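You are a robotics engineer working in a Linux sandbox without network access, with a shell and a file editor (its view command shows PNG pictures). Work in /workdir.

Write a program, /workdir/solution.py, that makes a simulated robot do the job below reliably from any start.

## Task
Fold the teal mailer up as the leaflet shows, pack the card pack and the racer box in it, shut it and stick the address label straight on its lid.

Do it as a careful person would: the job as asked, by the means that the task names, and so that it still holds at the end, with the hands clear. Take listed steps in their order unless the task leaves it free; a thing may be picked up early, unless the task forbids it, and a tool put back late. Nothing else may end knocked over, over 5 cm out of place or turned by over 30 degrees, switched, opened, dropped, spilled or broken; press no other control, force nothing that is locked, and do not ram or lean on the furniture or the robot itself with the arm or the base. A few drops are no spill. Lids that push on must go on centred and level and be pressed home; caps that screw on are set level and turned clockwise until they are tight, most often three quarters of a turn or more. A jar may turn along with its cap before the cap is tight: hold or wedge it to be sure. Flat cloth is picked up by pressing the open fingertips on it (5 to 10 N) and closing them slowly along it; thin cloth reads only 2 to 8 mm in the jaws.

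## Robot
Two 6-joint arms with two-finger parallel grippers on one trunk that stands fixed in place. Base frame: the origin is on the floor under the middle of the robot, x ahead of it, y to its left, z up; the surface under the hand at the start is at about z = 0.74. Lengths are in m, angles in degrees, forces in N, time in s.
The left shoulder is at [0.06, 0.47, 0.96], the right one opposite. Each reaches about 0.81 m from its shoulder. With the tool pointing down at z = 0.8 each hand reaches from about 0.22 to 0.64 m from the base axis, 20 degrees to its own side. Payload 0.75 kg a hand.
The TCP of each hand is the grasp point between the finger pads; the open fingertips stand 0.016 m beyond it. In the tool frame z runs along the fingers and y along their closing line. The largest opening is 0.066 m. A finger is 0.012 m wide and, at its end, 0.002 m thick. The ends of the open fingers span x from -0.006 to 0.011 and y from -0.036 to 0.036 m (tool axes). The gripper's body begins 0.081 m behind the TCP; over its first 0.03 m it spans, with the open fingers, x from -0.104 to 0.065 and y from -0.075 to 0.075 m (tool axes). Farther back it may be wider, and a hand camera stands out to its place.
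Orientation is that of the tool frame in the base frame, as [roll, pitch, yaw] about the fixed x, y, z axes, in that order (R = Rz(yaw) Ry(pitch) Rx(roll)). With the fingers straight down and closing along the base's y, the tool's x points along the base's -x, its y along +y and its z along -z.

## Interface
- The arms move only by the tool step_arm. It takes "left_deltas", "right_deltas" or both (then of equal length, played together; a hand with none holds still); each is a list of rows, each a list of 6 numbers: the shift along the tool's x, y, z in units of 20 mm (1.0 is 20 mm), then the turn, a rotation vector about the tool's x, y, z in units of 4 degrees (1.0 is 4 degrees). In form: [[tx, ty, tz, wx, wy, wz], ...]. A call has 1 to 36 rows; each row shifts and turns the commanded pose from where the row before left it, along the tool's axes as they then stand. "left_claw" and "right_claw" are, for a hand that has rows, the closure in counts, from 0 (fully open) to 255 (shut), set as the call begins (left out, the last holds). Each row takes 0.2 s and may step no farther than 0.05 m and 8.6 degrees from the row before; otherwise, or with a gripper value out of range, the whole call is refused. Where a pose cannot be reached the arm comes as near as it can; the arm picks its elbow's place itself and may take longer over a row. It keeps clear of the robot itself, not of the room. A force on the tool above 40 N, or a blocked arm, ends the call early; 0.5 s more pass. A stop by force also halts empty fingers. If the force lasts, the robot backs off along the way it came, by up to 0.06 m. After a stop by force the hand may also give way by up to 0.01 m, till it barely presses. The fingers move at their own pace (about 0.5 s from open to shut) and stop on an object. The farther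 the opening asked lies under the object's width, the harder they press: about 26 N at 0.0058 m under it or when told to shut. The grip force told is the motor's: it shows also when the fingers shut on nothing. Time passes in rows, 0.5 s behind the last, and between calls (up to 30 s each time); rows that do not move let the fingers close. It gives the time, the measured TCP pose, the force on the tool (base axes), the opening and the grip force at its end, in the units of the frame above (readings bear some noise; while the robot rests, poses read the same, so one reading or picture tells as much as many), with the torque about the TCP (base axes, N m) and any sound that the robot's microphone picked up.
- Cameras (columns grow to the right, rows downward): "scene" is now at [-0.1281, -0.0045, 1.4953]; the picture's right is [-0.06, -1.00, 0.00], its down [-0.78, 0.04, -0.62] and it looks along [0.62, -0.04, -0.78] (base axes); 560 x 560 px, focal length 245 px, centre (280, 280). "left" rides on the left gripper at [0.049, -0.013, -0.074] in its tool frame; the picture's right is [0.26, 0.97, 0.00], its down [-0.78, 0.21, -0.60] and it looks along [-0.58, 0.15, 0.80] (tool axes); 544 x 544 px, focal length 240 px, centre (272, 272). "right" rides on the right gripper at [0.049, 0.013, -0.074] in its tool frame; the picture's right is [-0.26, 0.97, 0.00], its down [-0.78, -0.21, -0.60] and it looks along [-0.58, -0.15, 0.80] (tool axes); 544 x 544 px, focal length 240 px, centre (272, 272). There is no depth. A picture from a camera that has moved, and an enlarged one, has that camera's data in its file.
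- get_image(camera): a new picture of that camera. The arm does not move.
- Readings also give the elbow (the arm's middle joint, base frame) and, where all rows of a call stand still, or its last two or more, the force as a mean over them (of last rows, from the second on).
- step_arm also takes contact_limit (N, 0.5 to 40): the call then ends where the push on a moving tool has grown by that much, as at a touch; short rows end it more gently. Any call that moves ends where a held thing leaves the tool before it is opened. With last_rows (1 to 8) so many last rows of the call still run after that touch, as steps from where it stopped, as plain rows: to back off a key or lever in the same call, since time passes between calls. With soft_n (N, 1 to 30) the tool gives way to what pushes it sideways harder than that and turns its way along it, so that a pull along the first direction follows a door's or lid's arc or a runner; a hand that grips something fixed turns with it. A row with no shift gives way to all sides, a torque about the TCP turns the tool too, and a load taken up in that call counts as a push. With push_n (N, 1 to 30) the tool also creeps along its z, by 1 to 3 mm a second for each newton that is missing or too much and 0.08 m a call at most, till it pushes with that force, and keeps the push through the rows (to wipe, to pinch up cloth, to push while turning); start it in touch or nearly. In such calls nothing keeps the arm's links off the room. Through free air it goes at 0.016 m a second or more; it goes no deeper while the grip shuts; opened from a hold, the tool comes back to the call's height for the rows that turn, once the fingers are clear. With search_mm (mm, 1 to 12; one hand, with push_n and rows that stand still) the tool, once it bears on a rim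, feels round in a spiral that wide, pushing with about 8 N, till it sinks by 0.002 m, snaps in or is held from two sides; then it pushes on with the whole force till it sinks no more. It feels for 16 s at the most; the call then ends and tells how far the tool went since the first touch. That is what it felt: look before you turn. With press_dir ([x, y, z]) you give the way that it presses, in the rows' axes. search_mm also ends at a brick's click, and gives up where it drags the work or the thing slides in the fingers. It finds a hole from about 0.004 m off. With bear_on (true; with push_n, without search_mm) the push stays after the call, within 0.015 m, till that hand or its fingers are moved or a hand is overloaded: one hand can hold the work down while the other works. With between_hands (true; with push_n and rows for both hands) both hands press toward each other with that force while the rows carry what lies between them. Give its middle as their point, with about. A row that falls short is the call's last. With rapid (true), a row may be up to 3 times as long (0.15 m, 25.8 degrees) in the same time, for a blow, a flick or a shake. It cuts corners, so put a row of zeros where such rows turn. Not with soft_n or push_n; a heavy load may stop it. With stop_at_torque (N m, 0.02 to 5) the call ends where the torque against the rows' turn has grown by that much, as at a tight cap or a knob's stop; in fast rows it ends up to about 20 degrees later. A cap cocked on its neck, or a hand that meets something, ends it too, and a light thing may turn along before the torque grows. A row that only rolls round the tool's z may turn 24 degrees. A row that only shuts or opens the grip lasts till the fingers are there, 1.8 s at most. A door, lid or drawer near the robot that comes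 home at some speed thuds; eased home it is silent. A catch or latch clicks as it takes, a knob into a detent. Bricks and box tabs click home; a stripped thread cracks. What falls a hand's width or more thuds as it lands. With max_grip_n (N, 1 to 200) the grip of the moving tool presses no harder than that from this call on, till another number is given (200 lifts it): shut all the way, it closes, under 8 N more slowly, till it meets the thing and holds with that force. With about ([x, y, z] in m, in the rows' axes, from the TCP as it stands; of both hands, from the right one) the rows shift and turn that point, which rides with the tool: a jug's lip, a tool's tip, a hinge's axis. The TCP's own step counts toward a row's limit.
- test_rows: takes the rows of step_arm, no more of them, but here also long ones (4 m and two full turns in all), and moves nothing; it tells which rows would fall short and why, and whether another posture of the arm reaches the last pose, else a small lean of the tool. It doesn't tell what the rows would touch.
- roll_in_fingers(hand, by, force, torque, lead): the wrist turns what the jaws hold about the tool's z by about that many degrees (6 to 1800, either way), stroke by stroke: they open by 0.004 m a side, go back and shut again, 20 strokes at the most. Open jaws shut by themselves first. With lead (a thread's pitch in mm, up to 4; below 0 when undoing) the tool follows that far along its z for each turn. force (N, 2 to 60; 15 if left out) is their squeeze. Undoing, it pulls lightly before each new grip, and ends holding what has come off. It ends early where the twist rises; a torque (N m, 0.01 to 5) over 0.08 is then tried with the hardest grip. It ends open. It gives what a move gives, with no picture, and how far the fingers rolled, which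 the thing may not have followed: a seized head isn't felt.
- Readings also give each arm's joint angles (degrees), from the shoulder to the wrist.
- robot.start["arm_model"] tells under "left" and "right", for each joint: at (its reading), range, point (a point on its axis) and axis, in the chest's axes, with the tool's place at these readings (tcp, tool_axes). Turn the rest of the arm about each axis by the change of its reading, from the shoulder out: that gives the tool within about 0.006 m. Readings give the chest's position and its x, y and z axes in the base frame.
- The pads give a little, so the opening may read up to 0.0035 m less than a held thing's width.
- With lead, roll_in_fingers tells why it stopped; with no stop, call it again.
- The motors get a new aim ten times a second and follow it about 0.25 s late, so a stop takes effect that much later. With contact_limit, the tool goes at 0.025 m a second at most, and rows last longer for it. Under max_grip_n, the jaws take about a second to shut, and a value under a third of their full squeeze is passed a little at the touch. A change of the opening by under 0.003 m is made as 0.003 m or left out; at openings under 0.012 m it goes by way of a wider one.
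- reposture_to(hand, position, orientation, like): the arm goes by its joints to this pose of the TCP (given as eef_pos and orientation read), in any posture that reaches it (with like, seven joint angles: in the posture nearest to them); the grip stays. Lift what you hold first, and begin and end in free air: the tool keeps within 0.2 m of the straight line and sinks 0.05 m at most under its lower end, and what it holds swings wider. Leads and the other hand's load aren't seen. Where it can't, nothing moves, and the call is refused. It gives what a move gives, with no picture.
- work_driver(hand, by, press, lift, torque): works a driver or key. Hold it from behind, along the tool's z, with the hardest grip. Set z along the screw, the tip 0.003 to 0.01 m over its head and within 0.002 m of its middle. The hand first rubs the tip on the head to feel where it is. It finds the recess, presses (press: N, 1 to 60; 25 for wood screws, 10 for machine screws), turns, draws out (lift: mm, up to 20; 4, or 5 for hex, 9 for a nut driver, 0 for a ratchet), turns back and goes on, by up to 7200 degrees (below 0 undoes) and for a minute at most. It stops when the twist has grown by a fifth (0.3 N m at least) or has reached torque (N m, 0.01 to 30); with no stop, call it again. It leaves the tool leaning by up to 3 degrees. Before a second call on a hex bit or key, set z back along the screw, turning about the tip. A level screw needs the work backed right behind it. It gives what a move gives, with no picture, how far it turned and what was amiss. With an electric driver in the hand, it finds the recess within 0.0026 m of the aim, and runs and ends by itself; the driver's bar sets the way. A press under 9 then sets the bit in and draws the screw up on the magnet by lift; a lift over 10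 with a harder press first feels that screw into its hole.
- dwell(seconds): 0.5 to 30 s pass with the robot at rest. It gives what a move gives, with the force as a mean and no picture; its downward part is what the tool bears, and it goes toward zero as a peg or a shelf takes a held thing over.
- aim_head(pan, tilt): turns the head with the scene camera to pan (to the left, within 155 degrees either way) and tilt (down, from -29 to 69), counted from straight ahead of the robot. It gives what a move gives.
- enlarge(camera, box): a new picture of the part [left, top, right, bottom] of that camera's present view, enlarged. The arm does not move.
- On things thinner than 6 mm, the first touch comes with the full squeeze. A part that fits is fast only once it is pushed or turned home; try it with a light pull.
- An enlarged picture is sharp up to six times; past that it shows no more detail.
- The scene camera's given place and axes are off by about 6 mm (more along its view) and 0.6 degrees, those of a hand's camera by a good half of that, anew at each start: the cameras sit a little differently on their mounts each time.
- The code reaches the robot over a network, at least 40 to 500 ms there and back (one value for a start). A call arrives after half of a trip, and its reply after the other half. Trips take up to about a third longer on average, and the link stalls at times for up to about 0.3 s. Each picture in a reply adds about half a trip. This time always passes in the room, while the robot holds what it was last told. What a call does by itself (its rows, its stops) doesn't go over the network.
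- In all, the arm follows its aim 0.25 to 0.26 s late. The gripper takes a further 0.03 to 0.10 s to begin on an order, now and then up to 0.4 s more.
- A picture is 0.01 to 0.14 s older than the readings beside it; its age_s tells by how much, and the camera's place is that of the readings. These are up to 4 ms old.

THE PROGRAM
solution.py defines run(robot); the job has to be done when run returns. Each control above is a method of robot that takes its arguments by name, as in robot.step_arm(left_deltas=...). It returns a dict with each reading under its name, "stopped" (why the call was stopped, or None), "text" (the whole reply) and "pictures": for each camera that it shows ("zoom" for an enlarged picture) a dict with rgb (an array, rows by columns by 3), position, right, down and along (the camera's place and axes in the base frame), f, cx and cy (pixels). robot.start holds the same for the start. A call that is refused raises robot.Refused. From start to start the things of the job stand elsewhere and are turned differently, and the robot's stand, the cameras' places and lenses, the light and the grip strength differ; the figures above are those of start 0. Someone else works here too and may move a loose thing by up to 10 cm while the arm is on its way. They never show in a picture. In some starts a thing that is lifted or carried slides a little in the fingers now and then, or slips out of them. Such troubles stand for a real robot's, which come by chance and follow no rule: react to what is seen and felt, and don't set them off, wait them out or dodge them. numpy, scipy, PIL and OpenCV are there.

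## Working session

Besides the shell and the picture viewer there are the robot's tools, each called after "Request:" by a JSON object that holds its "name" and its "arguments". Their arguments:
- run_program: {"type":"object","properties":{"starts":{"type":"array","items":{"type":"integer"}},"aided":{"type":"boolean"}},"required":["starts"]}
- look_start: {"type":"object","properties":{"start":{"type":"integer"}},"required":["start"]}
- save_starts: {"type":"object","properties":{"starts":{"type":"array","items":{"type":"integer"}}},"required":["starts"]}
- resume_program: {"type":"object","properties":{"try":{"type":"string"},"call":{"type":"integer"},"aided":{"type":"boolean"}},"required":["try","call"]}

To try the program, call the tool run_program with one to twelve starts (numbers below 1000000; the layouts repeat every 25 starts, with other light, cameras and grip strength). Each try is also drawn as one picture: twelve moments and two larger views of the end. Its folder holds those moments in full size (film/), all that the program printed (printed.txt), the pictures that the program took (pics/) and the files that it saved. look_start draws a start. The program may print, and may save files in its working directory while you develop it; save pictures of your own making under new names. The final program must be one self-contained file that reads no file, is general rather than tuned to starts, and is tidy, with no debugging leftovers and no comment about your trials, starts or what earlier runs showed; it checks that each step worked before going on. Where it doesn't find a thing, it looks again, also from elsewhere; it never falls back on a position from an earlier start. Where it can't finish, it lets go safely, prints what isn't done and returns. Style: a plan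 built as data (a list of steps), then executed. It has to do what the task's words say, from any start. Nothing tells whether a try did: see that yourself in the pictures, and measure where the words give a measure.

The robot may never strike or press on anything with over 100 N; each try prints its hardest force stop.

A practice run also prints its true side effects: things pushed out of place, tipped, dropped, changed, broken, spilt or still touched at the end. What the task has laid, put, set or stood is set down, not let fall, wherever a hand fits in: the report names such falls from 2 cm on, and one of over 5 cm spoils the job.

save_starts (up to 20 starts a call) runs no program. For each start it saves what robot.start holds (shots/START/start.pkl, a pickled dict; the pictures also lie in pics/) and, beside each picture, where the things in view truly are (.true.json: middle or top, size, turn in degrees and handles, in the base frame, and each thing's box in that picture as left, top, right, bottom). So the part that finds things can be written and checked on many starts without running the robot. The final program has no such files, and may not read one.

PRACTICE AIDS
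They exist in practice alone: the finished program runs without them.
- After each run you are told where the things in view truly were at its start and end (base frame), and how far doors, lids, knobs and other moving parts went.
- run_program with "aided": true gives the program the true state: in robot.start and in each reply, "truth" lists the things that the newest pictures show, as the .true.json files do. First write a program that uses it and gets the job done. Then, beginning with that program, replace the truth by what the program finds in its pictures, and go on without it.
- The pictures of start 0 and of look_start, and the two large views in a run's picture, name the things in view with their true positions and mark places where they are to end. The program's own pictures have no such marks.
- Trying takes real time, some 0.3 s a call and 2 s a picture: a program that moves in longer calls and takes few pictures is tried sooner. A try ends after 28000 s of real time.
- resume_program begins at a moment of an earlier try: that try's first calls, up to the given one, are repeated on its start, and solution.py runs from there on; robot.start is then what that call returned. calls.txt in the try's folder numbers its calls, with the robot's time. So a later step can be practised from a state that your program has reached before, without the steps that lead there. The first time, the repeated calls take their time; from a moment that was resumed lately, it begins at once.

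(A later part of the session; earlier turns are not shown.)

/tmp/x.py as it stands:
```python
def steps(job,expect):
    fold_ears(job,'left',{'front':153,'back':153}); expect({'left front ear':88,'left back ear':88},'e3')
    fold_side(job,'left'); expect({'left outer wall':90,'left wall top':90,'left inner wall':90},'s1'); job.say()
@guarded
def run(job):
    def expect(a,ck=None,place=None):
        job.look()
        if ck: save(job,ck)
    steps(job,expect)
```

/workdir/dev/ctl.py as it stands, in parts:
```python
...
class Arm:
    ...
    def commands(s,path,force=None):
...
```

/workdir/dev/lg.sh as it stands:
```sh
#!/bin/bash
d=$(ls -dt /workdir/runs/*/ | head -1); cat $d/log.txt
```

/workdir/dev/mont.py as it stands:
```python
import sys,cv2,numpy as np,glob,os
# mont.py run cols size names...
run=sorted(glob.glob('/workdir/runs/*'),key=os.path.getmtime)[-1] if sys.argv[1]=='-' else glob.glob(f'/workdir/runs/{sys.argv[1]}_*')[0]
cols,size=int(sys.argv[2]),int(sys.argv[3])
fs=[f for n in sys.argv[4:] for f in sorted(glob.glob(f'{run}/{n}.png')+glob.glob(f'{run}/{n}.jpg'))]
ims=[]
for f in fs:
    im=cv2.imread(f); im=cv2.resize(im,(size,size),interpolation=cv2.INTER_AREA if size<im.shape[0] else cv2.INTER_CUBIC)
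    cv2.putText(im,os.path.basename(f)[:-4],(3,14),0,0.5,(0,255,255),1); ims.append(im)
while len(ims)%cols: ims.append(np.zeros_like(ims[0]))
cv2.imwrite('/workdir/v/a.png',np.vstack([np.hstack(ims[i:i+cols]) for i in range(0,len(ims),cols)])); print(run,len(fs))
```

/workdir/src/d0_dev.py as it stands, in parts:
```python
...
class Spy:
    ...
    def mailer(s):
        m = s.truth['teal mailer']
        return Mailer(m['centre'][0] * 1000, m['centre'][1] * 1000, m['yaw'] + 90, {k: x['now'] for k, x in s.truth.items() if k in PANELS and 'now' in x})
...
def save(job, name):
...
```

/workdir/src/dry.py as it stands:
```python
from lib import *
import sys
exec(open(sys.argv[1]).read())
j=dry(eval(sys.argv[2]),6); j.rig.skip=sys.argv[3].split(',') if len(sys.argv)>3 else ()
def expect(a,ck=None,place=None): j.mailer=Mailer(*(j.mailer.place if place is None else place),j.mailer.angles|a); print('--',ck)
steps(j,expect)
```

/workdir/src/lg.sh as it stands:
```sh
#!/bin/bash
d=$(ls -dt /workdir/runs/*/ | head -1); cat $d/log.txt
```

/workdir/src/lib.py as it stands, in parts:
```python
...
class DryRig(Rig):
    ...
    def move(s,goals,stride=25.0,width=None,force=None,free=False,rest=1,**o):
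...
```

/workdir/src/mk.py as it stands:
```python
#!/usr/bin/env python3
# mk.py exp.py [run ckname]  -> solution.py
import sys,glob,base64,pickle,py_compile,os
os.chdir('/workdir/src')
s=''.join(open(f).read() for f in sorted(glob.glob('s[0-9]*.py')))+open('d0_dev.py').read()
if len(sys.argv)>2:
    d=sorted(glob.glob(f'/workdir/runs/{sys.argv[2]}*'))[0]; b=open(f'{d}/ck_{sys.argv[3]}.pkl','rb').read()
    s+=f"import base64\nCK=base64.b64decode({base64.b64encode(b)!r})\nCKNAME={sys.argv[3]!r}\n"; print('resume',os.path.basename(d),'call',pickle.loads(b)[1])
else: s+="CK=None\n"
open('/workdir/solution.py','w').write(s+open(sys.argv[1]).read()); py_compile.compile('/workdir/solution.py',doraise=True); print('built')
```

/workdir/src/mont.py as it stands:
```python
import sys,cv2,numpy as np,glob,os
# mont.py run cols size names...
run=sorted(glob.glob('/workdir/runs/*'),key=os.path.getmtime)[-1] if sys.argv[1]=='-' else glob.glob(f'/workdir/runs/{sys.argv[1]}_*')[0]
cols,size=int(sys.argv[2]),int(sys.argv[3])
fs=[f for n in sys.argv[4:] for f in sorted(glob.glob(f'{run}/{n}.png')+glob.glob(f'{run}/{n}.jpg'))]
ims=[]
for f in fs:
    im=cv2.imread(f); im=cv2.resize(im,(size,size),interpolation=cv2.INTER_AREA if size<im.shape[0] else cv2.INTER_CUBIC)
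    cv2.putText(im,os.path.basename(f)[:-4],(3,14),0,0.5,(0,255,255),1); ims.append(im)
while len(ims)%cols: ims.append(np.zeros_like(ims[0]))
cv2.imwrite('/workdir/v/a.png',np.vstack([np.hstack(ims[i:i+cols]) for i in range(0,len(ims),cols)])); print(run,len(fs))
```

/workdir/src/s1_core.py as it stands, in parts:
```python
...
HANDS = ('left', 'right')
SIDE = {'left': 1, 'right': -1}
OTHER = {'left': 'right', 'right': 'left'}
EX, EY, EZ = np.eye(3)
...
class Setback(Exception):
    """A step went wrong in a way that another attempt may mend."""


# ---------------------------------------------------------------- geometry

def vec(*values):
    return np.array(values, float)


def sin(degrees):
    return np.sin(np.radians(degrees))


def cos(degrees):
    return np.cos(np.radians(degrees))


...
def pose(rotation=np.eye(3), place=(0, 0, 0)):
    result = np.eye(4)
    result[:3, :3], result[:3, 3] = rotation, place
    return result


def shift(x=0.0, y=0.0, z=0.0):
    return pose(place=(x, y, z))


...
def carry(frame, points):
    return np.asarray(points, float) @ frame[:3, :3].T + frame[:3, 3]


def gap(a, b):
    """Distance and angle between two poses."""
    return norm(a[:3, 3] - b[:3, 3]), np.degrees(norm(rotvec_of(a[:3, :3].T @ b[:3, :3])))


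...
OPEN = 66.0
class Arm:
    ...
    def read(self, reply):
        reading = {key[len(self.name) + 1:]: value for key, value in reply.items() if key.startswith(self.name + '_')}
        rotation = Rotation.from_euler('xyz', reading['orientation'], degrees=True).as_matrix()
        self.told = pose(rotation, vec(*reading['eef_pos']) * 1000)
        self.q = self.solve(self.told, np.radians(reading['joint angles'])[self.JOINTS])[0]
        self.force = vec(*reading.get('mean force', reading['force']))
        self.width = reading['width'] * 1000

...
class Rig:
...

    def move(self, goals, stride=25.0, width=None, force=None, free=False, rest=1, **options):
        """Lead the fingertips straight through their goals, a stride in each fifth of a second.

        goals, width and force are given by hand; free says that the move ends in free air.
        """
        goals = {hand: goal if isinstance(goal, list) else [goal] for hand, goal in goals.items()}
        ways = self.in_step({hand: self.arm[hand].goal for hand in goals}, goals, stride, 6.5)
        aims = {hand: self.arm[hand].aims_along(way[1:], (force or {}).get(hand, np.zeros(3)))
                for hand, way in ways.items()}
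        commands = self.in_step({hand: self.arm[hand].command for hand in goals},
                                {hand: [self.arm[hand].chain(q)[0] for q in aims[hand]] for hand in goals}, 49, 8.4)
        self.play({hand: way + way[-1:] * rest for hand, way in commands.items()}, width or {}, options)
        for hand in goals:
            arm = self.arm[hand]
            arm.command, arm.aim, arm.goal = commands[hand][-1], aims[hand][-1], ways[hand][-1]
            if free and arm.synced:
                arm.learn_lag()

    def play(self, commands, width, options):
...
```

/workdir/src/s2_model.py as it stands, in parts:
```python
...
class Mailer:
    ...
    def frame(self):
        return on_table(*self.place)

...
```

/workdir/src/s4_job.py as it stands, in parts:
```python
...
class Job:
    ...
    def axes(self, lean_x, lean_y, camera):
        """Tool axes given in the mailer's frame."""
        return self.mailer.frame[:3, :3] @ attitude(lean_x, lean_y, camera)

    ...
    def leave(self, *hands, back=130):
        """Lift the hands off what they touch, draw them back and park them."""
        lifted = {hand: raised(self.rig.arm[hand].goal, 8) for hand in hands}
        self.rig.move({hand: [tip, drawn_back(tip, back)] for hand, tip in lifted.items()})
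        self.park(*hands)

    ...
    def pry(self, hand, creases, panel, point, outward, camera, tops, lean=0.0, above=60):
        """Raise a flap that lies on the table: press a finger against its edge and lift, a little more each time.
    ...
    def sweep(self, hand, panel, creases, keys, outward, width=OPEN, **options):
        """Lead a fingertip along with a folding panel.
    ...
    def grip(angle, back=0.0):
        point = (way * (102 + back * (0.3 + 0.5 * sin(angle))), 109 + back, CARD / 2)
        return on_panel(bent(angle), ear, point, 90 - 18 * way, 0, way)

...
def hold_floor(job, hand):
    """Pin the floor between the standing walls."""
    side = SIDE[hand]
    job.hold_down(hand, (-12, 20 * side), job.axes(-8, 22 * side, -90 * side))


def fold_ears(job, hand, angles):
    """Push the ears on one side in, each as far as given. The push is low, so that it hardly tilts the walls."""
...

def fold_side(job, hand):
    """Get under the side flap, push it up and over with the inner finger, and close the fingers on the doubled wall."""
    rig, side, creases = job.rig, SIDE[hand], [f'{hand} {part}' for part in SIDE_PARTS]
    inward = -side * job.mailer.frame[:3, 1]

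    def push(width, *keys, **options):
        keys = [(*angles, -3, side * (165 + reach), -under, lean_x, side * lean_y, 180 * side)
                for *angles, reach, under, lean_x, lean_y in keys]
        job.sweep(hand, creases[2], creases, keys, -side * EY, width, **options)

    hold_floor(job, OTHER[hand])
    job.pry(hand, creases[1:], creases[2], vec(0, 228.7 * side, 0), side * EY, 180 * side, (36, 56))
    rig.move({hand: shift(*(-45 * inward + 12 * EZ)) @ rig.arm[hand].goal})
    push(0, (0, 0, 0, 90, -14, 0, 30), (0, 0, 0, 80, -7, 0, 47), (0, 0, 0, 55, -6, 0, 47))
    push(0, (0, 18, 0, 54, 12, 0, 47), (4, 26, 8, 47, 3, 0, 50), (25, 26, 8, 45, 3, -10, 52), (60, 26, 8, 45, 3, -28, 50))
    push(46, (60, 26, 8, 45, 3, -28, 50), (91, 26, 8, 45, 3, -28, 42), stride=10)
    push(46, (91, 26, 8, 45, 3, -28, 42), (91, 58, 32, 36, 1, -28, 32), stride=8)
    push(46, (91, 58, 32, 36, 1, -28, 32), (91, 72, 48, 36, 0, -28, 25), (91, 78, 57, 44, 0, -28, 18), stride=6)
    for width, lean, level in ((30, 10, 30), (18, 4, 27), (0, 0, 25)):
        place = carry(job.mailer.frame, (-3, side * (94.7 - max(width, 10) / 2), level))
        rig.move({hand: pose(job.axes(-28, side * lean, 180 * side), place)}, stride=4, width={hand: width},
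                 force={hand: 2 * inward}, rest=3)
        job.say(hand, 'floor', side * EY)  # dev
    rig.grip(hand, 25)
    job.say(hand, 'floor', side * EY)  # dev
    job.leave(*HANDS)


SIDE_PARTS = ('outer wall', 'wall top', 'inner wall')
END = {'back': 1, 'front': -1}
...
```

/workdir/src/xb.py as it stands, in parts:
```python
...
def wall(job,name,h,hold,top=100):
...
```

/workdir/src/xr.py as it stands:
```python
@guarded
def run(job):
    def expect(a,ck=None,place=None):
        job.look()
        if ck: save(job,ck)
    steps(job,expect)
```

Request:
{"name": "resume_program", "arguments": {"try": "050_start13", "call": 253, "aided": true}}

```text
start 13: the program ran to its end; ended at 637 s after 80 calls; force stops 0; side effects: none; picture: runs/051_start13/film.png
truly, at the start (base frame, m): teal mailer middle [0.348, 0.0, 0.741], turned -90.0 degrees; card pack middle [0.345, 0.323, 0.758], turned -6.0 degrees; teal mailer inside top [0.352, 0.0, 0.743], turned -90.0 degrees; racer box middle [0.365, 0.452, 0.76], turned -13.0 degrees; address label middle [0.278, -0.348, 0.815], turned -99.0 degrees; teal mailer right outer wall middle [0.347, -0.126, 0.741], turned to -0.0 degrees (shut 90.0, open 0.0); teal mailer left inner wall middle [0.348, 0.197, 0.741], turned to 0.0 degrees (shut 90.0, open 0.0); teal mailer right wall top middle [0.347, -0.162, 0.741], turned to 0.0 degrees (shut 90.0, open 0.0); teal mailer right front ear middle [0.26, -0.115, 0.741], turned to -0.0 degrees (shut 90.0, open 0.0); teal mailer left wall top middle [0.348, 0.162, 0.741], turned to 0.0 degrees (shut 90.0, open 0.0); teal mailer right back ear middle [0.435, -0.115, 0.741], turned to 0.0 degrees (shut 90.0, open 0.0); teal mailer right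 inner wall middle [0.347, -0.197, 0.741], turned to 0.0 degrees (shut 90.0, open 0.0); teal mailer left outer wall middle [0.348, 0.126, 0.741], turned to -0.0 degrees (shut 90.0, open 0.0); teal mailer front wall middle [0.259, 0.0, 0.741], turned to 0.0 degrees (shut 90.0, open 0.0); teal mailer back wall middle [0.437, 0.0, 0.741], turned to -0.0 degrees (shut 90.0, open 0.0); teal mailer left back ear middle [0.436, 0.115, 0.741], turned to 0.0 degrees (shut 90.0, open 0.0)
truly, at the end (base frame, m): teal mailer middle [0.421, 0.018, 0.741], turned -94.0 degrees; card pack middle [0.345, 0.323, 0.758], turned -6.0 degrees; teal mailer inside top [0.425, 0.018, 0.743], turned -94.0 degrees; racer box middle [0.365, 0.452, 0.76], turned -13.0 degrees; address label middle [0.278, -0.348, 0.815], turned -99.0 degrees; label feeder middle [0.319, -0.355, 0.777], turned -99.0 degrees; teal mailer left wall top middle [0.428, 0.128, 0.806], turned to 70.2 degrees (shut 90.0, open 0.0); teal mailer left inner wall middle [0.426, 0.102, 0.83], turned to -6.9 degrees (shut 90.0, open 0.0); order board middle [0.355, 0.392, 0.744], turned -9.0 degrees; teal mailer right inner wall middle [0.408, -0.179, 0.742], turned to 0.0 degrees (shut 90.0, open 0.0); teal mailer left front ear middle [0.38, 0.109, 0.78], turned to 92.4 degrees (shut 90.0, open 0.0); teal mailer left outer wall middle [0.427, 0.121, 0.773], turned to 72.2 degrees (shut 90.0, open 0.0); teal mailer right wall top middle [0.41, -0.144, 0.742], turned to -0.0 degrees (shut 90.0, open 0.0); teal mailer left lid wing middle [0.552, 0.116, 0.84], turned to 0.0 degrees (shut 90.0, open 0.0); teal mailer left back ear middle [0.48, 0.104, 0.781], turned to 91.2 degrees (shut 90.0, open 0.0); teal mailer right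 lid wing middle [0.539, -0.096, 0.84], turned to 0.0 degrees (shut 90.0, open 0.0)
truly, parts that move: teal mailer right outer wall turns from 90 (shut) to 0 (open) degrees: -0 at the start, -0 to -0 on the way, 0 at the end; teal mailer left inner wall turns from 90 (shut) to 0 (open) degrees: 0 at the start, -24.8 to 20.8 on the way, -6.9 at the end; teal mailer right wall top turns from 90 (shut) to 0 (open) degrees: 0 at the start, 0 to 0 on the way, -0 at the end; teal mailer right front ear turns from 90 (shut) to 0 (open) degrees: -0 at the start, -9.5 to 140.2 on the way, 77.9 at the end; teal mailer left wall top turns from 90 (shut) to 0 (open) degrees: 0 at the start, -0.3 to 129.7 on the way, 70.2 at the end; teal mailer right back ear turns from 90 (shut) to 0 (open) degrees: 0 at the start, -15.6 to 137.2 on the way, 76.3 at the end; teal mailer right inner wall turns from 90 (shut) to 0 (open) degrees: 0 at the start, 0 to 0 on the way, 0 at the end; teal mailer left outer wall turns from 90 (shut) to 0 (open) degrees: -0 at the start, -0 to 124.8 on the way, 72.2 at the end
```

```bash
cd /workdir/src; ./lg.sh; python3 mont.py - 7 215 's*'
```

```text
s00 lfe=75 fw=80 lbe=77 rfe=78 bw=79 rbe=76 at [430.  -1.  -6.] tip [-72.3 129.2 -13.7] F [ 9. -6. -8.] w 0.0
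s01 lfe=151 fw=79 rfe=78 lbe=77 bw=79 rbe=76 at [430.  -1.  -6.] tip [-71.  131.1  -4.9] F [ 3. -0.  3.] w 0.0
s02 lfe=86 fw=79 lbe=77 rfe=78 bw=79 rbe=76 at [430.  -1.  -6.] tip [-71.7 131.3 -11. ] F [ 9. -4. -8.] w 0.0
s03 lbe=77 fw=79 rfe=78 lfe=86 bw=79 rbe=76 at [430.  -1.  -6.] tip [ 72.8 129.8 -15.3] F [-10.   3.   4.] w 0.0
s04 lbe=152 fw=79 rfe=78 bw=78 lfe=86 rbe=76 at [430.  -1.  -6.] tip [ 71.8 133.7  -5.3] F [-9.  6.  5.] w 0.0
s05 lbe=87 fw=79 lfe=86 rfe=78 bw=78 rbe=76 at [430.  -1.  -6.] tip [ 72.  132.2 -12.3] F [-8.  4.  3.] w 0.0
look [430.  -1.  -6.] fw=79? bw=78? lfe=86 lbe=87? rfe=78 rbe=76 
== checkpoint e3 call 285 t 565.6
s06 liw=14 lwt=15 fw=79 rfe=78 low=5 bw=78 rbe=76 lbe=87 lfe=86 at [430.   0.  -7.] tip [ -1.3 225.8  -2.5] F [-2.  6. -5.] w 66.1
s07 fw=79 rfe=78 bw=78 rbe=76 lfe=86 lbe=87 at [431.   0.  -7.] tip [ -5.6 232.7  -0.1] F [-4.  2.  8.] w 65.7
s08 fw=79 rfe=78 lwt=9 liw=6 lfe=86 bw=78 rbe=76 lbe=87 at [431.  -1.  -7.] tip [ -7.8 199.9  51.7] F [-0.  0. -7.] w 65.7
s09 liw=6 lwt=9 fw=79 rfe=78 bw=78 rbe=76 lfe=86 lbe=87 at [431.  -1.  -7.] tip [ -4.8 229.9 -18.9] F [ 1. -2.  7.] w 65.7
s10 liw=6 fw=79 rfe=78 lwt=7 bw=78 rbe=76 lfe=86 lbe=87 at [431.  -1.  -7.] tip [ -6.5 222.8  -9. ] F [-9.  5.  6.] w 0.0
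s11 liw=19 fw=79 lwt=24 rfe=78 bw=78 rbe=76 low=54 lfe=86 lbe=87 at [431.  -1.  -7.] tip [ -5.3 213.2  -2.8] F [10. -4. -5.] w 0.0
s12 liw=16 lwt=21 fw=79 rfe=78 low=89 lfe=89 bw=78 lbe=89 rbe=76 at [431.   0.  -7.] tip [ -3.2 211.3  -2.6] F [-6.  6.  4.] w 45.6
s13 liw=20 lwt=26 low=104 fw=70 rfe=78 lfe=148 lbe=148 bw=70 rbe=76 at [431.   0.  -7.] tip [ -0.3 203.1  -2.2] F [-10.  10.  18.] w 44.8
s14 lwt=25 liw=19 low=118 fw=51 rfe=78 lfe=158 lbe=157 bw=50 rbe=76 at [431.   0.  -7.] tip [ -2.3 201.8  -2.8] F [-8.  3. 25.] w 43.7
s15 lwt=31 liw=21 low=121 fw=46 lfe=156 rfe=78 lbe=154 bw=45 rbe=76 at [431.   0.  -7.] tip [-0.1 60.6 60.4] F [-3.  1. 19.] w 28.5
s16 lwt=104 low=120 liw=4 lfe=152 fw=45 rfe=78 lbe=149 bw=43 rbe=76 at [431.   0.  -7.] tip [-2.7 69.  48.3] F [-4.  1. 14.] w 19.4
s17 lwt=130 low=121 liw=-25 fw=45 lfe=153 rfe=78 lbe=149 bw=43 rbe=76 at [431.   0.  -7.] tip [-2.6 65.3 53.3] F [-5.  3. 20.] w 8.0
s18 lwt=111 low=125 liw=-12 fw=42 lfe=155 rfe=78 lbe=152 bw=40 rbe=76 at [431.   0.  -7.] tip [-1.9 76.4 50.3] F [-3. -0. 18.] w 25.5
look [421.  18.  -4.] fw=65? bw=40? lfe=92 lbe=91 low=72 lwt=70 liw=-7 rfe=78? rbe=76? 
== checkpoint s1 call 332 t 634.4
s19 lwt=70 liw=-7 lfe=92 low=72 lbe=91 at [421.  18.  -4.] tip [ -30.1 -310.   220.6] F [ 8.  4. -1.] w 0.0
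/workdir/runs/051_start13 20
```

View /workdir/v/a.png

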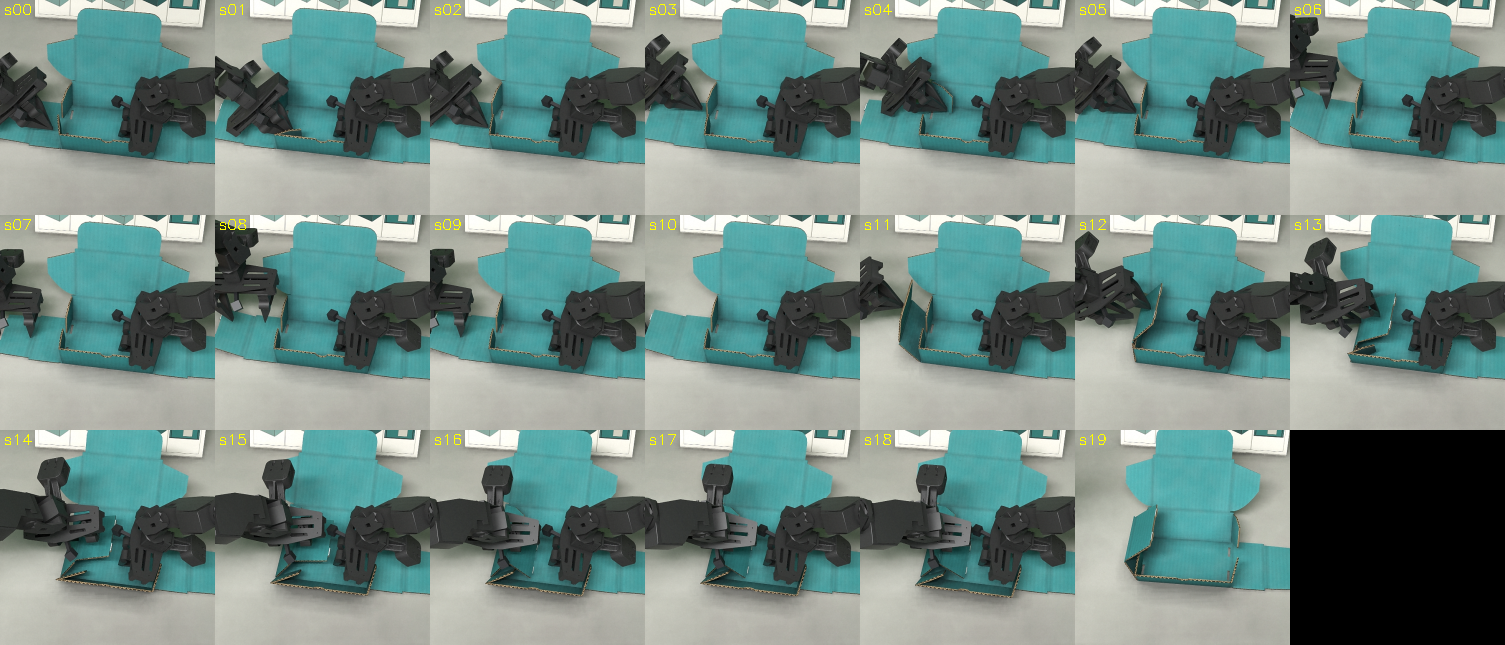

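```bash
cd /workdir/src; python3 mont.py - 3 500 s12 s13 s14
```

```text
/workdir/runs/051_start13 3
```

View /workdir/v/a.png

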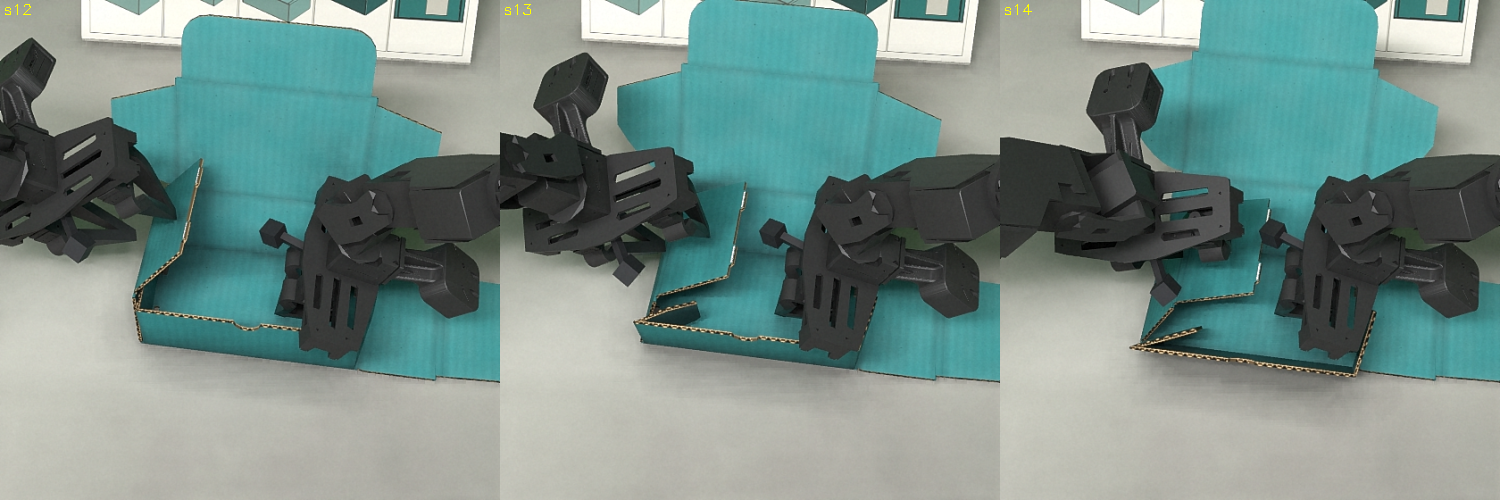

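```bash
cd /workdir/src; python3 - <<'E'
s=open('s4_job.py').read()
a=s.index("def fold_side(job, hand):"); b=s.index("SIDE_PARTS = (")
s=s[:a]+'''def push_side(job, hand, width, *keys, **options):
    """Each key: three crease angles, the inner fingertip's reach along and gap to the inner wall, the hand's leans."""
    side, creases = SIDE[hand], [f'{hand} {part}' for part in SIDE_PARTS]
    keys = [(*angles, -3, side * (165 + reach), -under, lean_x, side * lean_y, 180 * side)
            for *angles, reach, under, lean_x, lean_y in keys]
    job.sweep(hand, creases[2], creases, keys, -side * EY, width, **options)


def lift_side(job, hand):
    """Get under the side flap and push it up."""
    rig, side, creases = job.rig, SIDE[hand], [f'{hand} {part}' for part in SIDE_PARTS]
    hold_floor(job, OTHER[hand])
    job.pry(hand, creases[1:], creases[2], vec(0, 228.7 * side, 0), side * EY, 180 * side, (36, 56))
    rig.move({hand: shift(*(45 * side * job.mailer.frame[:3, 1] + 12 * EZ)) @ rig.arm[hand].goal})
    push_side(job, hand, 0, (0, 0, 0, 90, -14, 0, 30), (0, 0, 0, 80, -7, 0, 47), (0, 0, 0, 55, -6, 0, 47))
    push_side(job, hand, 0, (0, 18, 0, 54, 12, 0, 47), (4, 26, 8, 47, 3, 0, 50), (25, 24, 12, 45, 3, -10, 52),
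              (60, 22, 16, 44, 3, -28, 50))


def roll_side(job, hand):
    """Push the side flap over with the inner finger, and close the fingers on the doubled wall."""
    rig, side = job.rig, SIDE[hand]
    inward = -side * job.mailer.frame[:3, 1]
    push_side(job, hand, OPEN, (60, 22, 16, 44, 3, -28, 50), (86, 22, 16, 44, 1, -28, 42), stride=10)
    push_side(job, hand, OPEN, (86, 22, 16, 44, 1, -28, 42), (86, 42, 24, 44, 0, -28, 32), stride=6)
    push_side(job, hand, OPEN, (86, 42, 24, 44, 0, -28, 32), (86, 62, 34, 44, 0, -28, 24), stride=6)
    push_side(job, hand, 56, (86, 62, 34, 44, 0, -28, 24), (88, 76, 46, 44, 0, -28, 18), stride=6)
    push_side(job, hand, 44, (88, 76, 46, 44, 0, -28, 18), (90, 82, 58, 46, 0, -28, 12), stride=6)
    for width, lean, level in ((30, 8, 27), (18, 4, 25), (0, 0, 25)):
        place = carry(job.mailer.frame, (-3, side * (94.7 - max(width, 10) / 2), level))
        rig.move({hand: pose(job.axes(-28, side * lean, 180 * side), place)}, stride=4, width={hand: width},
                 force={hand: 2 * inward}, rest=3)
        job.say(hand, 'floor', side * EY)  # dev
    rig.grip(hand, 25)
    job.say(hand, 'floor', side * EY)  # dev
    job.leave(*HANDS)


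'''+s[b:]
open('s4_job.py','w').write(s)
E
cat > x7.py <<'E'
def steps(job,expect):
    lift_side(job,'left'); 
    if job.rig.robot: save(job,'up')
    roll_side(job,'left'); expect({'left outer wall':90,'left wall top':90,'left inner wall':90},'s1'); job.say()
E
python3 dry.py x7.py "Mailer(425,0,-7,{'back wall':83,'front wall':83,'left front ear':87,'left back ear':87,'right front ear':77,'right back ear':77})" lfe,rfe,lbe,rbe,floor,row,low,liw,lwt 2>&1 | tail -50
cat x7.py xr.py > /tmp/x.py; python3 mk.py /tmp/x.py 051 e3
```

```text
22 l.rail-r.cube=21
23 l.rail-r.cube=18
24 l.rail-r.cube=14
25 l.rail-r.cube=14
-- s1
resume 051_start13 call 285
built
```

Request:
{"name": "resume_program", "arguments": {"try": "051_start13", "call": 285, "aided": true}}

```text
start 13: the program ran to its end; ended at 637 s after 47 calls; force stops 0; side effects: order box left front ear is still touched; order box left side is still touched; order box left inner is still touched; picture: runs/052_start13/film.png
truly, at the start (base frame, m): teal mailer middle [0.348, 0.0, 0.741], turned -90.0 degrees; card pack middle [0.345, 0.323, 0.758], turned -6.0 degrees; teal mailer inside top [0.352, 0.0, 0.743], turned -90.0 degrees; racer box middle [0.365, 0.452, 0.76], turned -13.0 degrees; address label middle [0.278, -0.348, 0.815], turned -99.0 degrees; teal mailer right outer wall middle [0.347, -0.126, 0.741], turned to -0.0 degrees (shut 90.0, open 0.0); teal mailer left inner wall middle [0.348, 0.197, 0.741], turned to 0.0 degrees (shut 90.0, open 0.0); teal mailer right wall top middle [0.347, -0.162, 0.741], turned to 0.0 degrees (shut 90.0, open 0.0); teal mailer right front ear middle [0.26, -0.115, 0.741], turned to -0.0 degrees (shut 90.0, open 0.0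); teal mailer left wall top middle [0.348, 0.162, 0.741], turned to 0.0 degrees (shut 90.0, open 0.0); teal mailer right back ear middle [0.435, -0.115, 0.741], turned to 0.0 degrees (shut 90.0, open 0.0); teal mailer right inner wall middle [0.347, -0.197, 0.741], turned to 0.0 degrees (shut 90.0, open 0.0); teal mailer left outer wall middle [0.348, 0.126, 0.741], turned to -0.0 degrees (shut 90.0, open 0.0); teal mailer front wall middle [0.259, 0.0, 0.741], turned to 0.0 degrees (shut 90.0, open 0.0); teal mailer back wall middle [0.437, 0.0, 0.741], turned to -0.0 degrees (shut 90.0, open 0.0); teal mailer left back ear middle [0.436, 0.115, 0.741], turned to 0.0 degrees (shut 90.0, open 0.0)
truly, at the end (base frame, m): teal mailer middle [0.412, -0.01, 0.755], turned -95.0 degrees; card pack middle [0.345, 0.323, 0.758], turned -6.0 degrees; teal mailer inside top [0.416, -0.011, 0.757], turned -95.0 degrees; racer box middle [0.365, 0.452, 0.76], turned -13.0 degrees; address label middle [0.278, -0.348, 0.815], turned -99.0 degrees; teal mailer left wall top middle [0.427, 0.104, 0.827], turned to 17.0 degrees (shut 90.0, open 0.0); teal mailer left outer wall middle [0.424, 0.093, 0.793], turned to 66.2 degrees (shut 90.0, open 0.0); teal mailer left front ear middle [0.385, 0.082, 0.801], turned to 83.0 degrees (shut 90.0, open 0.0); teal mailer left inner wall middle [0.428, 0.089, 0.858], turned to 30.4 degrees (shut 90.0, open 0.0); teal mailer left back ear middle [0.461, 0.074, 0.795], turned to 86.8 degrees (shut 90.0, open 0.0); teal mailer front wall middle [0.352, -0.008, 0.792], turned to 78.7 degrees (shut 90.0, open 0.0); teal mailer right front ear middle [0.367, -0.104, 0.786], turned to 77.9 degrees (shut 90.0, open 0.0); teal mailer back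 wall middle [0.477, -0.019, 0.782], turned to 78.2 degrees (shut 90.0, open 0.0); teal mailer right back ear middle [0.444, -0.112, 0.78], turned to 76.2 degrees (shut 90.0, open 0.0); teal mailer right outer wall middle [0.4, -0.136, 0.747], turned to 2.4 degrees (shut 90.0, open 0.0); teal mailer left lid wing middle [0.511, 0.078, 0.874], turned to 0.0 degrees (shut 90.0, open 0.0)
truly, parts that move: teal mailer right outer wall turns from 90 (shut) to 0 (open) degrees: -0 at the start, -0 to 2.4 on the way, 2.4 at the end; teal mailer left inner wall turns from 90 (shut) to 0 (open) degrees: 0 at the start, 0 to 56.2 on the way, 30.4 at the end; teal mailer right wall top turns from 90 (shut) to 0 (open) degrees: 0 at the start, 0 to 0 on the way, -0 at the end; teal mailer right front ear turns from 90 (shut) to 0 (open) degrees: -0 at the start, -0 to 78.2 on the way, 77.9 at the end; teal mailer left wall top turns from 90 (shut) to 0 (open) degrees: 0 at the start, 0 to 38.8 on the way, 17 at the end; teal mailer right back ear turns from 90 (shut) to 0 (open) degrees: 0 at the start, 0 to 76.5 on the way, 76.2 at the end; teal mailer right inner wall turns from 90 (shut) to 0 (open) degrees: 0 at the start, 0 to 0 on the way, 0 at the end; teal mailer left outer wall turns from 90 (shut) to 0 (open) degrees: -0 at the start, -0 to 80.1 on the way, 66.2 at the end
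```

```bash
cd /workdir/src; ./lg.sh; python3 mont.py - 6 250 's0[5-9]' 's1*'
```

```text
s00 liw=15 lwt=16 fw=79 rfe=78 low=5 rbe=76 bw=78 lbe=87 lfe=86 at [431.   0.  -7.] tip [ -3.4 226.2  -2.3] F [ 1.  5. -5.] w 66.1
s01 lwt=2 fw=79 rfe=78 rbe=76 bw=78 lfe=86 lbe=87 at [431.   0.  -7.] tip [ -5.7 232.6  -2.5] F [ 0. -1.  7.] w 65.7
s02 liw=13 fw=79 lwt=34 rfe=78 low=12 rbe=76 bw=78 lfe=86 lbe=87 at [431.   0.  -7.] tip [ -5.1 213.5  -5.3] F [ 0.  2. -7.] w 66.1
s03 lwt=14 fw=79 rfe=78 rbe=76 bw=78 lfe=86 lbe=87 at [431.   0.  -7.] tip [ -6.3 230.1 -18.7] F [ 2. -2.  5.] w 65.7
s04 fw=79 rfe=78 lwt=11 rbe=76 bw=78 lfe=86 lbe=87 at [431.   0.  -7.] tip [ -7.3 223.7  -7.6] F [-10.   5.   6.] w 0.0
s05 liw=8 fw=79 lwt=28 rfe=78 rbe=76 bw=78 low=60 lfe=86 lbe=87 at [431.   0.  -7.] tip [ -5.1 209.5  -2.5] F [ 9. -3. -7.] w 0.0
== checkpoint up call 313 t 612.6
s06 liw=2 lwt=16 fw=79 rfe=78 low=65 lfe=86 lbe=87 rbe=76 bw=78 at [431.   0.  -7.] tip [ -2.9 205.2  52.3] F [-8. 10.  6.] w 65.7
s07 liw=2 lwt=16 fw=79 rfe=78 low=80 lfe=87 lbe=87 rbe=76 bw=78 at [432.   0.  -7.] tip [ -1.1 209.6  47.6] F [-11.  10.  16.] w 65.0
s08 lwt=17 liw=2 low=78 lfe=87 fw=79 lbe=87 rfe=78 rbe=76 bw=78 at [432.   0.  -7.] tip [ -3.  176.4  61.1] F [-1.  2.  4.] w 65.7
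s09 lwt=30 low=80 lfe=87 liw=10 lbe=87 fw=79 rfe=78 bw=78 rbe=76 at [432.   0.  -7.] tip [ -5.  177.2  58.6] F [-9. 11. 10.] w 56.6
s10 low=73 lwt=39 lfe=86 liw=17 lbe=87 fw=79 rfe=78 bw=78 rbe=76 at [434.  -3.  -8.] tip [ -4.5 174.3  57.2] F [-12.  16.  17.] w 46.0
s11 low=75 lwt=6 lfe=86 liw=53 lbe=87 fw=79 rfe=78 bw=78 rbe=76 at [434.  -3.  -8.] tip [ -4.6 104.9  33.6] F [-10.  15.  15.] w 42.2
s12 low=74 lwt=7 lfe=86 liw=55 lbe=87 fw=79 rfe=78 bw=78 rbe=76 at [434.  -3.  -8.] tip [ -4.8 107.1  33.5] F [-6. 11. 11.] w 42.2
s13 low=72 lwt=12 lfe=86 liw=56 lbe=87 fw=79 rfe=78 bw=78 rbe=76 at [434.  -3.  -8.] tip [ -4.8 111.5  32.5] F [-4. 10.  8.] w 41.8
s14 low=72 lwt=12 lfe=86 liw=56 lbe=87 fw=79 rfe=78 bw=78 rbe=76 at [434.  -3.  -8.] tip [ -4.8 111.4  32.8] F [ 1. -2.  1.] w 41.4
STOP 332 stopped in row 3 (left hand): the held thing left the tool; the commanded pose is now the measured one
r wall':90},'s1'); job.say()
  File "solution.py", line 915, in roll_side
    job.leave(*HANDS)
  File "solution.py", line 737, in leave
    self.rig.move({hand: [tip, drawn_back(tip, back)] for hand, tip in lifted.items()})
  File "solution.py", line 288, in move
    self.play({hand: way + way[-1:] * rest for hand, way in commands.items()}, width or {}, options)
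  File "solution.py", line 308, in play
    raise Setback(f'a move was stopped: {trouble}')
<run_path>.Setback: a move was stopped: stopped in row 3 (left hand): the held thing left the tool; the commanded pose is now the measured one
/workdir/runs/052_start13 10
```

View /workdir/v/a.png

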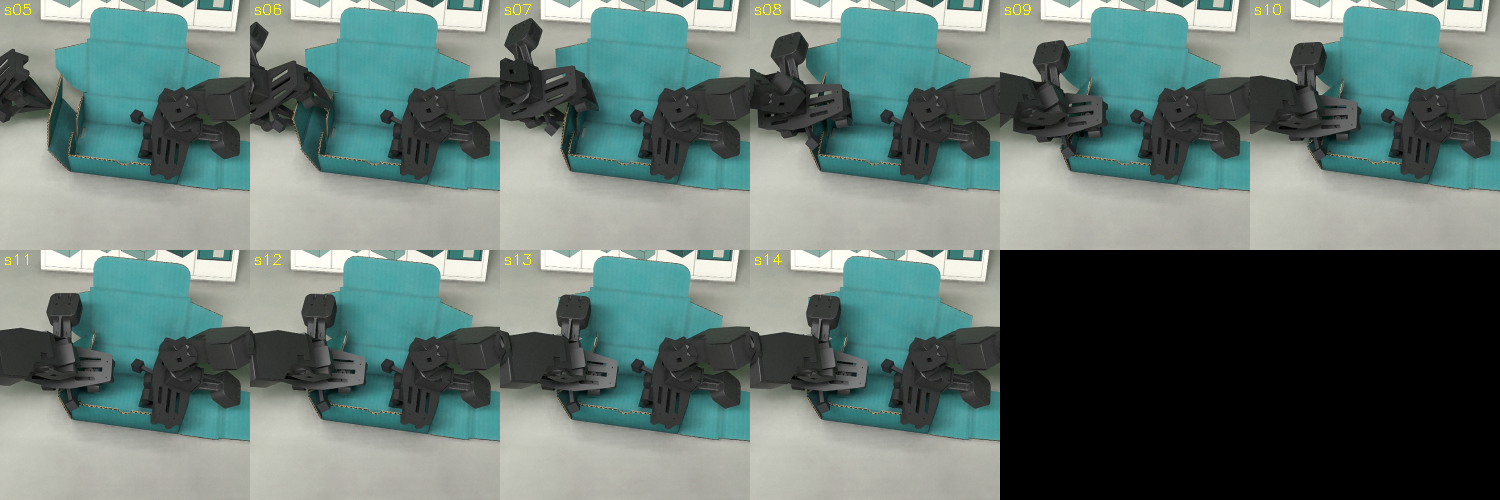

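```bash
cd /workdir/src; python3 - <<'E'
s=open('s4_job.py').read()
s=s.replace("""    push_side(job, hand, OPEN, (60, 22, 16, 44, 3, -28, 50), (86, 22""","""    rig.move({hand: shift(*(-OPEN / 2 * cos(50) * inward - OPEN / 2 * sin(50) * EZ)) @ rig.arm[hand].goal})
    rig.grip(hand, OPEN)
    push_side(job, hand, OPEN, (60, 22, 16, 44, 3, -28, 50), (86, 22""")
open('s4_job.py','w').write(s)
E
cat > x7.py <<'E'
def steps(job,expect):
    roll_side(job,'left'); expect({'left outer wall':90,'left wall top':90,'left inner wall':90},'s1'); job.say()
E
cat x7.py xr.py > /tmp/x.py; python3 mk.py /tmp/x.py 052 up
```

```text
resume 052_start13 call 313
built
```

Request:
{"name": "resume_program", "arguments": {"try": "052_start13", "call": 313, "aided": true}}

```text
start 13: the program ran to its end; ended at 633 s after 16 calls; force stops 0; side effects: order box is still touched; order box left side is still touched; order box left inner is still touched; picture: runs/053_start13/film.png
truly, at the start (base frame, m): teal mailer middle [0.348, 0.0, 0.741], turned -90.0 degrees; card pack middle [0.345, 0.323, 0.758], turned -6.0 degrees; teal mailer inside top [0.352, 0.0, 0.743], turned -90.0 degrees; racer box middle [0.365, 0.452, 0.76], turned -13.0 degrees; address label middle [0.278, -0.348, 0.815], turned -99.0 degrees; teal mailer right outer wall middle [0.347, -0.126, 0.741], turned to -0.0 degrees (shut 90.0, open 0.0); teal mailer left inner wall middle [0.348, 0.197, 0.741], turned to 0.0 degrees (shut 90.0, open 0.0); teal mailer right wall top middle [0.347, -0.162, 0.741], turned to 0.0 degrees (shut 90.0, open 0.0); teal mailer right front ear middle [0.26, -0.115, 0.741], turned to -0.0 degrees (shut 90.0, open 0.0); teal mailer left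 wall top middle [0.348, 0.162, 0.741], turned to 0.0 degrees (shut 90.0, open 0.0); teal mailer right back ear middle [0.435, -0.115, 0.741], turned to 0.0 degrees (shut 90.0, open 0.0); teal mailer right inner wall middle [0.347, -0.197, 0.741], turned to 0.0 degrees (shut 90.0, open 0.0); teal mailer left outer wall middle [0.348, 0.126, 0.741], turned to -0.0 degrees (shut 90.0, open 0.0); teal mailer front wall middle [0.259, 0.0, 0.741], turned to 0.0 degrees (shut 90.0, open 0.0); teal mailer back wall middle [0.437, 0.0, 0.741], turned to -0.0 degrees (shut 90.0, open 0.0); teal mailer left back ear middle [0.436, 0.115, 0.741], turned to 0.0 degrees (shut 90.0, open 0.0)
truly, at the end (base frame, m): teal mailer middle [0.433, 0.0, 0.741], turned -98.0 degrees; card pack middle [0.345, 0.323, 0.758], turned -6.0 degrees; teal mailer inside top [0.437, -0.001, 0.743], turned -98.0 degrees; racer box middle [0.365, 0.452, 0.76], turned -13.0 degrees; address label middle [0.278, -0.348, 0.815], turned -99.0 degrees; teal mailer left inner wall middle [0.444, 0.079, 0.779], turned to 106.1 degrees (shut 90.0, open 0.0); teal mailer left outer wall middle [0.445, 0.092, 0.774], turned to 89.8 degrees (shut 90.0, open 0.0); teal mailer left wall top middle [0.445, 0.089, 0.808], turned to 60.7 degrees (shut 90.0, open 0.0); teal mailer left front ear middle [0.408, 0.094, 0.776], turned to 90.2 degrees (shut 90.0, open 0.0); teal mailer left back ear middle [0.482, 0.084, 0.776], turned to 90.2 degrees (shut 90.0, open 0.0); teal mailer front wall middle [0.372, 0.008, 0.773], turned to 80.3 degrees (shut 90.0, open 0.0); teal mailer right front ear middle [0.383, -0.089, 0.776], turned to 78.1 degrees (shut 90.0, open 0.0); teal mailer right back ear middle [0.458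, -0.1, 0.776], turned to 76.4 degrees (shut 90.0, open 0.0); teal mailer back wall middle [0.494, -0.009, 0.774], turned to 80.2 degrees (shut 90.0, open 0.0); teal mailer right outer wall middle [0.416, -0.125, 0.742], turned to 0.0 degrees (shut 90.0, open 0.0); teal mailer left lid wing middle [0.523, 0.095, 0.86], turned to 0.0 degrees (shut 90.0, open 0.0)
truly, parts that move: teal mailer right outer wall turns from 90 (shut) to 0 (open) degrees: -0 at the start, -0 to -0 on the way, 0 at the end; teal mailer left inner wall turns from 90 (shut) to 0 (open) degrees: 0 at the start, 0 to 106.1 on the way, 106.1 at the end; teal mailer right wall top turns from 90 (shut) to 0 (open) degrees: 0 at the start, 0 to 0 on the way, -0 at the end; teal mailer right front ear turns from 90 (shut) to 0 (open) degrees: -0 at the start, -0 to 78.1 on the way, 78.1 at the end; teal mailer left wall top turns from 90 (shut) to 0 (open) degrees: 0 at the start, 0 to 70.8 on the way, 60.7 at the end; teal mailer right back ear turns from 90 (shut) to 0 (open) degrees: 0 at the start, 0 to 76.5 on the way, 76.4 at the end; teal mailer right inner wall turns from 90 (shut) to 0 (open) degrees: 0 at the start, 0 to 0 on the way, 0 at the end; teal mailer left outer wall turns from 90 (shut) to 0 (open) degrees: -0 at the start, -0 to 91.5 on the way, 89.8 at the end
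```

```bash
cd /workdir/src; ./lg.sh; python3 mont.py - 5 300 's*'
```

```text
s00 liw=5 lwt=23 fw=79 low=90 rfe=78 lfe=90 lbe=90 rbe=76 bw=78 at [431.   0.  -7.] tip [ -4.  206.6  -3.3] F [-7.  6.  4.] w 65.7
s01 lwt=44 liw=13 low=91 fw=79 lfe=96 rfe=78 lbe=95 rbe=76 bw=78 at [431.   0.  -7.] tip [ -3.7 204.2  -2.5] F [-6.  5.  5.] w 65.7
s02 lwt=65 liw=22 low=92 lfe=97 fw=80 lbe=98 rfe=78 rbe=76 bw=79 at [431.   0.  -7.] tip [ -3.4 203.5  -2. ] F [-6.  7.  4.] w 65.7
s03 lwt=71 liw=45 low=90 lfe=95 lbe=96 fw=80 rfe=78 rbe=76 bw=79 at [431.   0.  -7.] tip [ -3.7 208.5  -1.2] F [-3.  5.  5.] w 55.9
s04 liw=68 low=91 lwt=67 lfe=95 lbe=95 fw=80 rfe=78 rbe=76 bw=80 at [431.   0.  -7.] tip [ -4.2 211.2  -0.8] F [-5.  7.  5.] w 44.1
s05 liw=91 low=91 lwt=63 lfe=95 lbe=95 fw=80 rfe=78 rbe=76 bw=80 at [432.   0.  -7.] tip [-4.8 94.7 27. ] F [-6. 12.  5.] w 28.9
STOP 329 stopped in row 4 (left hand): the held thing left the tool; the commanded pose is now the measured one
 wall':90},'s1'); job.say()
  File "solution.py", line 912, in roll_side
    rig.move({hand: pose(job.axes(-28, side * lean, 180 * side), place)}, stride=4, width={hand: width},
             force={hand: 2 * inward}, rest=3)
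  File "solution.py", line 288, in move
    self.play({hand: way + way[-1:] * rest for hand, way in commands.items()}, width or {}, options)
  File "solution.py", line 308, in play
    raise Setback(f'a move was stopped: {trouble}')
<run_path>.Setback: a move was stopped: stopped in row 4 (left hand): the held thing left the tool; the commanded pose is now the measured one
/workdir/runs/053_start13 6
```

View /workdir/v/a.png

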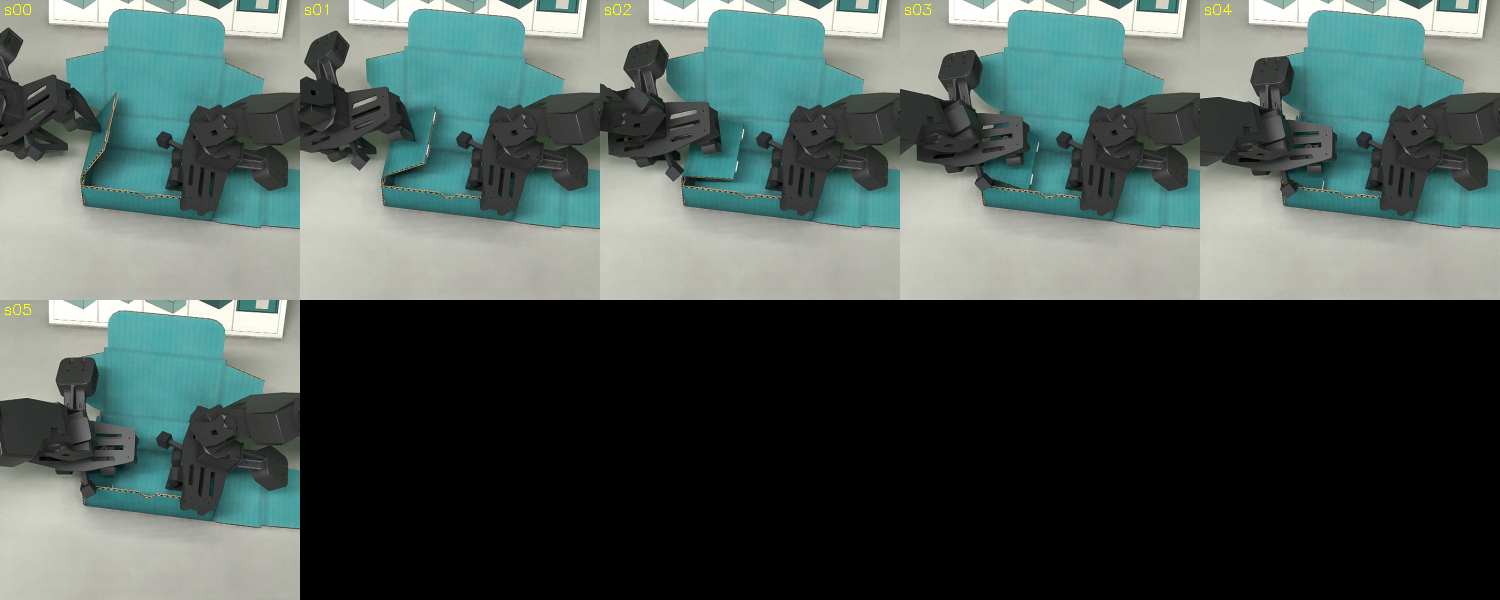

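```bash
cd /workdir/src; python3 - <<'E'
s=open('s1_core.py').read()
s=s.replace('''    """A step went wrong in a way that another attempt may mend."""
''','''    """A step went wrong in a way that another attempt may mend."""


class Slip(Setback):
    """What was between the fingers has left them."""
''')
s=s.replace("def move(self, goals, stride=25.0, width=None, force=None, free=False, rest=1, **options):","def move(self, goals, stride=25.0, width=None, force=None, free=False, rest=1, carrying=False, **options):")
s=s.replace('''        goals, width and force are given by hand; free says that the move ends in free air.
''','''        goals, width and force are given by hand; free says that the move ends in free air. Unless something is
        being carried, the move goes on when card slips out of the fingers.
''')
s=s.replace('''        self.play({hand: way + way[-1:] * rest for hand, way in commands.items()}, width or {}, options)
        for hand in goals:
''','''        try:
            self.play({hand: way + way[-1:] * rest for hand, way in commands.items()}, width or {}, options)
        except Slip:
            if carrying:
                raise
            reached = np.argmin([sum(sum(gap(way[i], self.arm[hand].tip)) for hand, way in ways.items())
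                                 for i in range(max(map(len, ways.values())) - 1)])
            return self.move({hand: way[reached + 1:] for hand, way in ways.items()}, stride, width, force, free, rest,
                             **options)
        for hand in goals:
''')
s=s.replace("                raise Setback(f'a move was stopped: {trouble}')","                raise (Slip if 'held thing' in trouble else Setback)(f'a move was stopped: {trouble}')")
open('s1_core.py','w').write(s)
E
cat > x7.py <<'E'
def steps(job,expect):
    roll_side(job,'left'); expect({'left outer wall':90,'left wall top':90,'left inner wall':90},'s1'); job.say()
    fold_ears(job,'right',{'front':153,'back':153}); expect({'right front ear':88,'right back ear':88},'e4')
    lift_side(job,'right'); 
    if job.rig.robot: save(job,'up2')
    roll_side(job,'right'); expect({'right outer wall':90,'right wall top':90,'right inner wall':90},'s2'); job.say()
E
python3 dry.py x7.py "Mailer(425,0,-7,{'back wall':83,'front wall':83,'left front ear':87,'left back ear':87,'right front ear':77,'right back ear':77})" lfe,rfe,lbe,rbe,floor,row,low,liw,lwt,riw,rwt 2>&1 | tail -50
cat x7.py xr.py > /tmp/x.py; python3 mk.py /tmp/x.py 052 up
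```

```text
-- s1
18 r.f--fw=5
19 r.f--fw=5
-- e4
46 r.jump=34
50 l.cube-r.rail=21
51 l.cube-r.rail=18
52 l.cube-r.rail=14
53 l.cube-r.rail=14
-- s2
resume 052_start13 call 313
built
```

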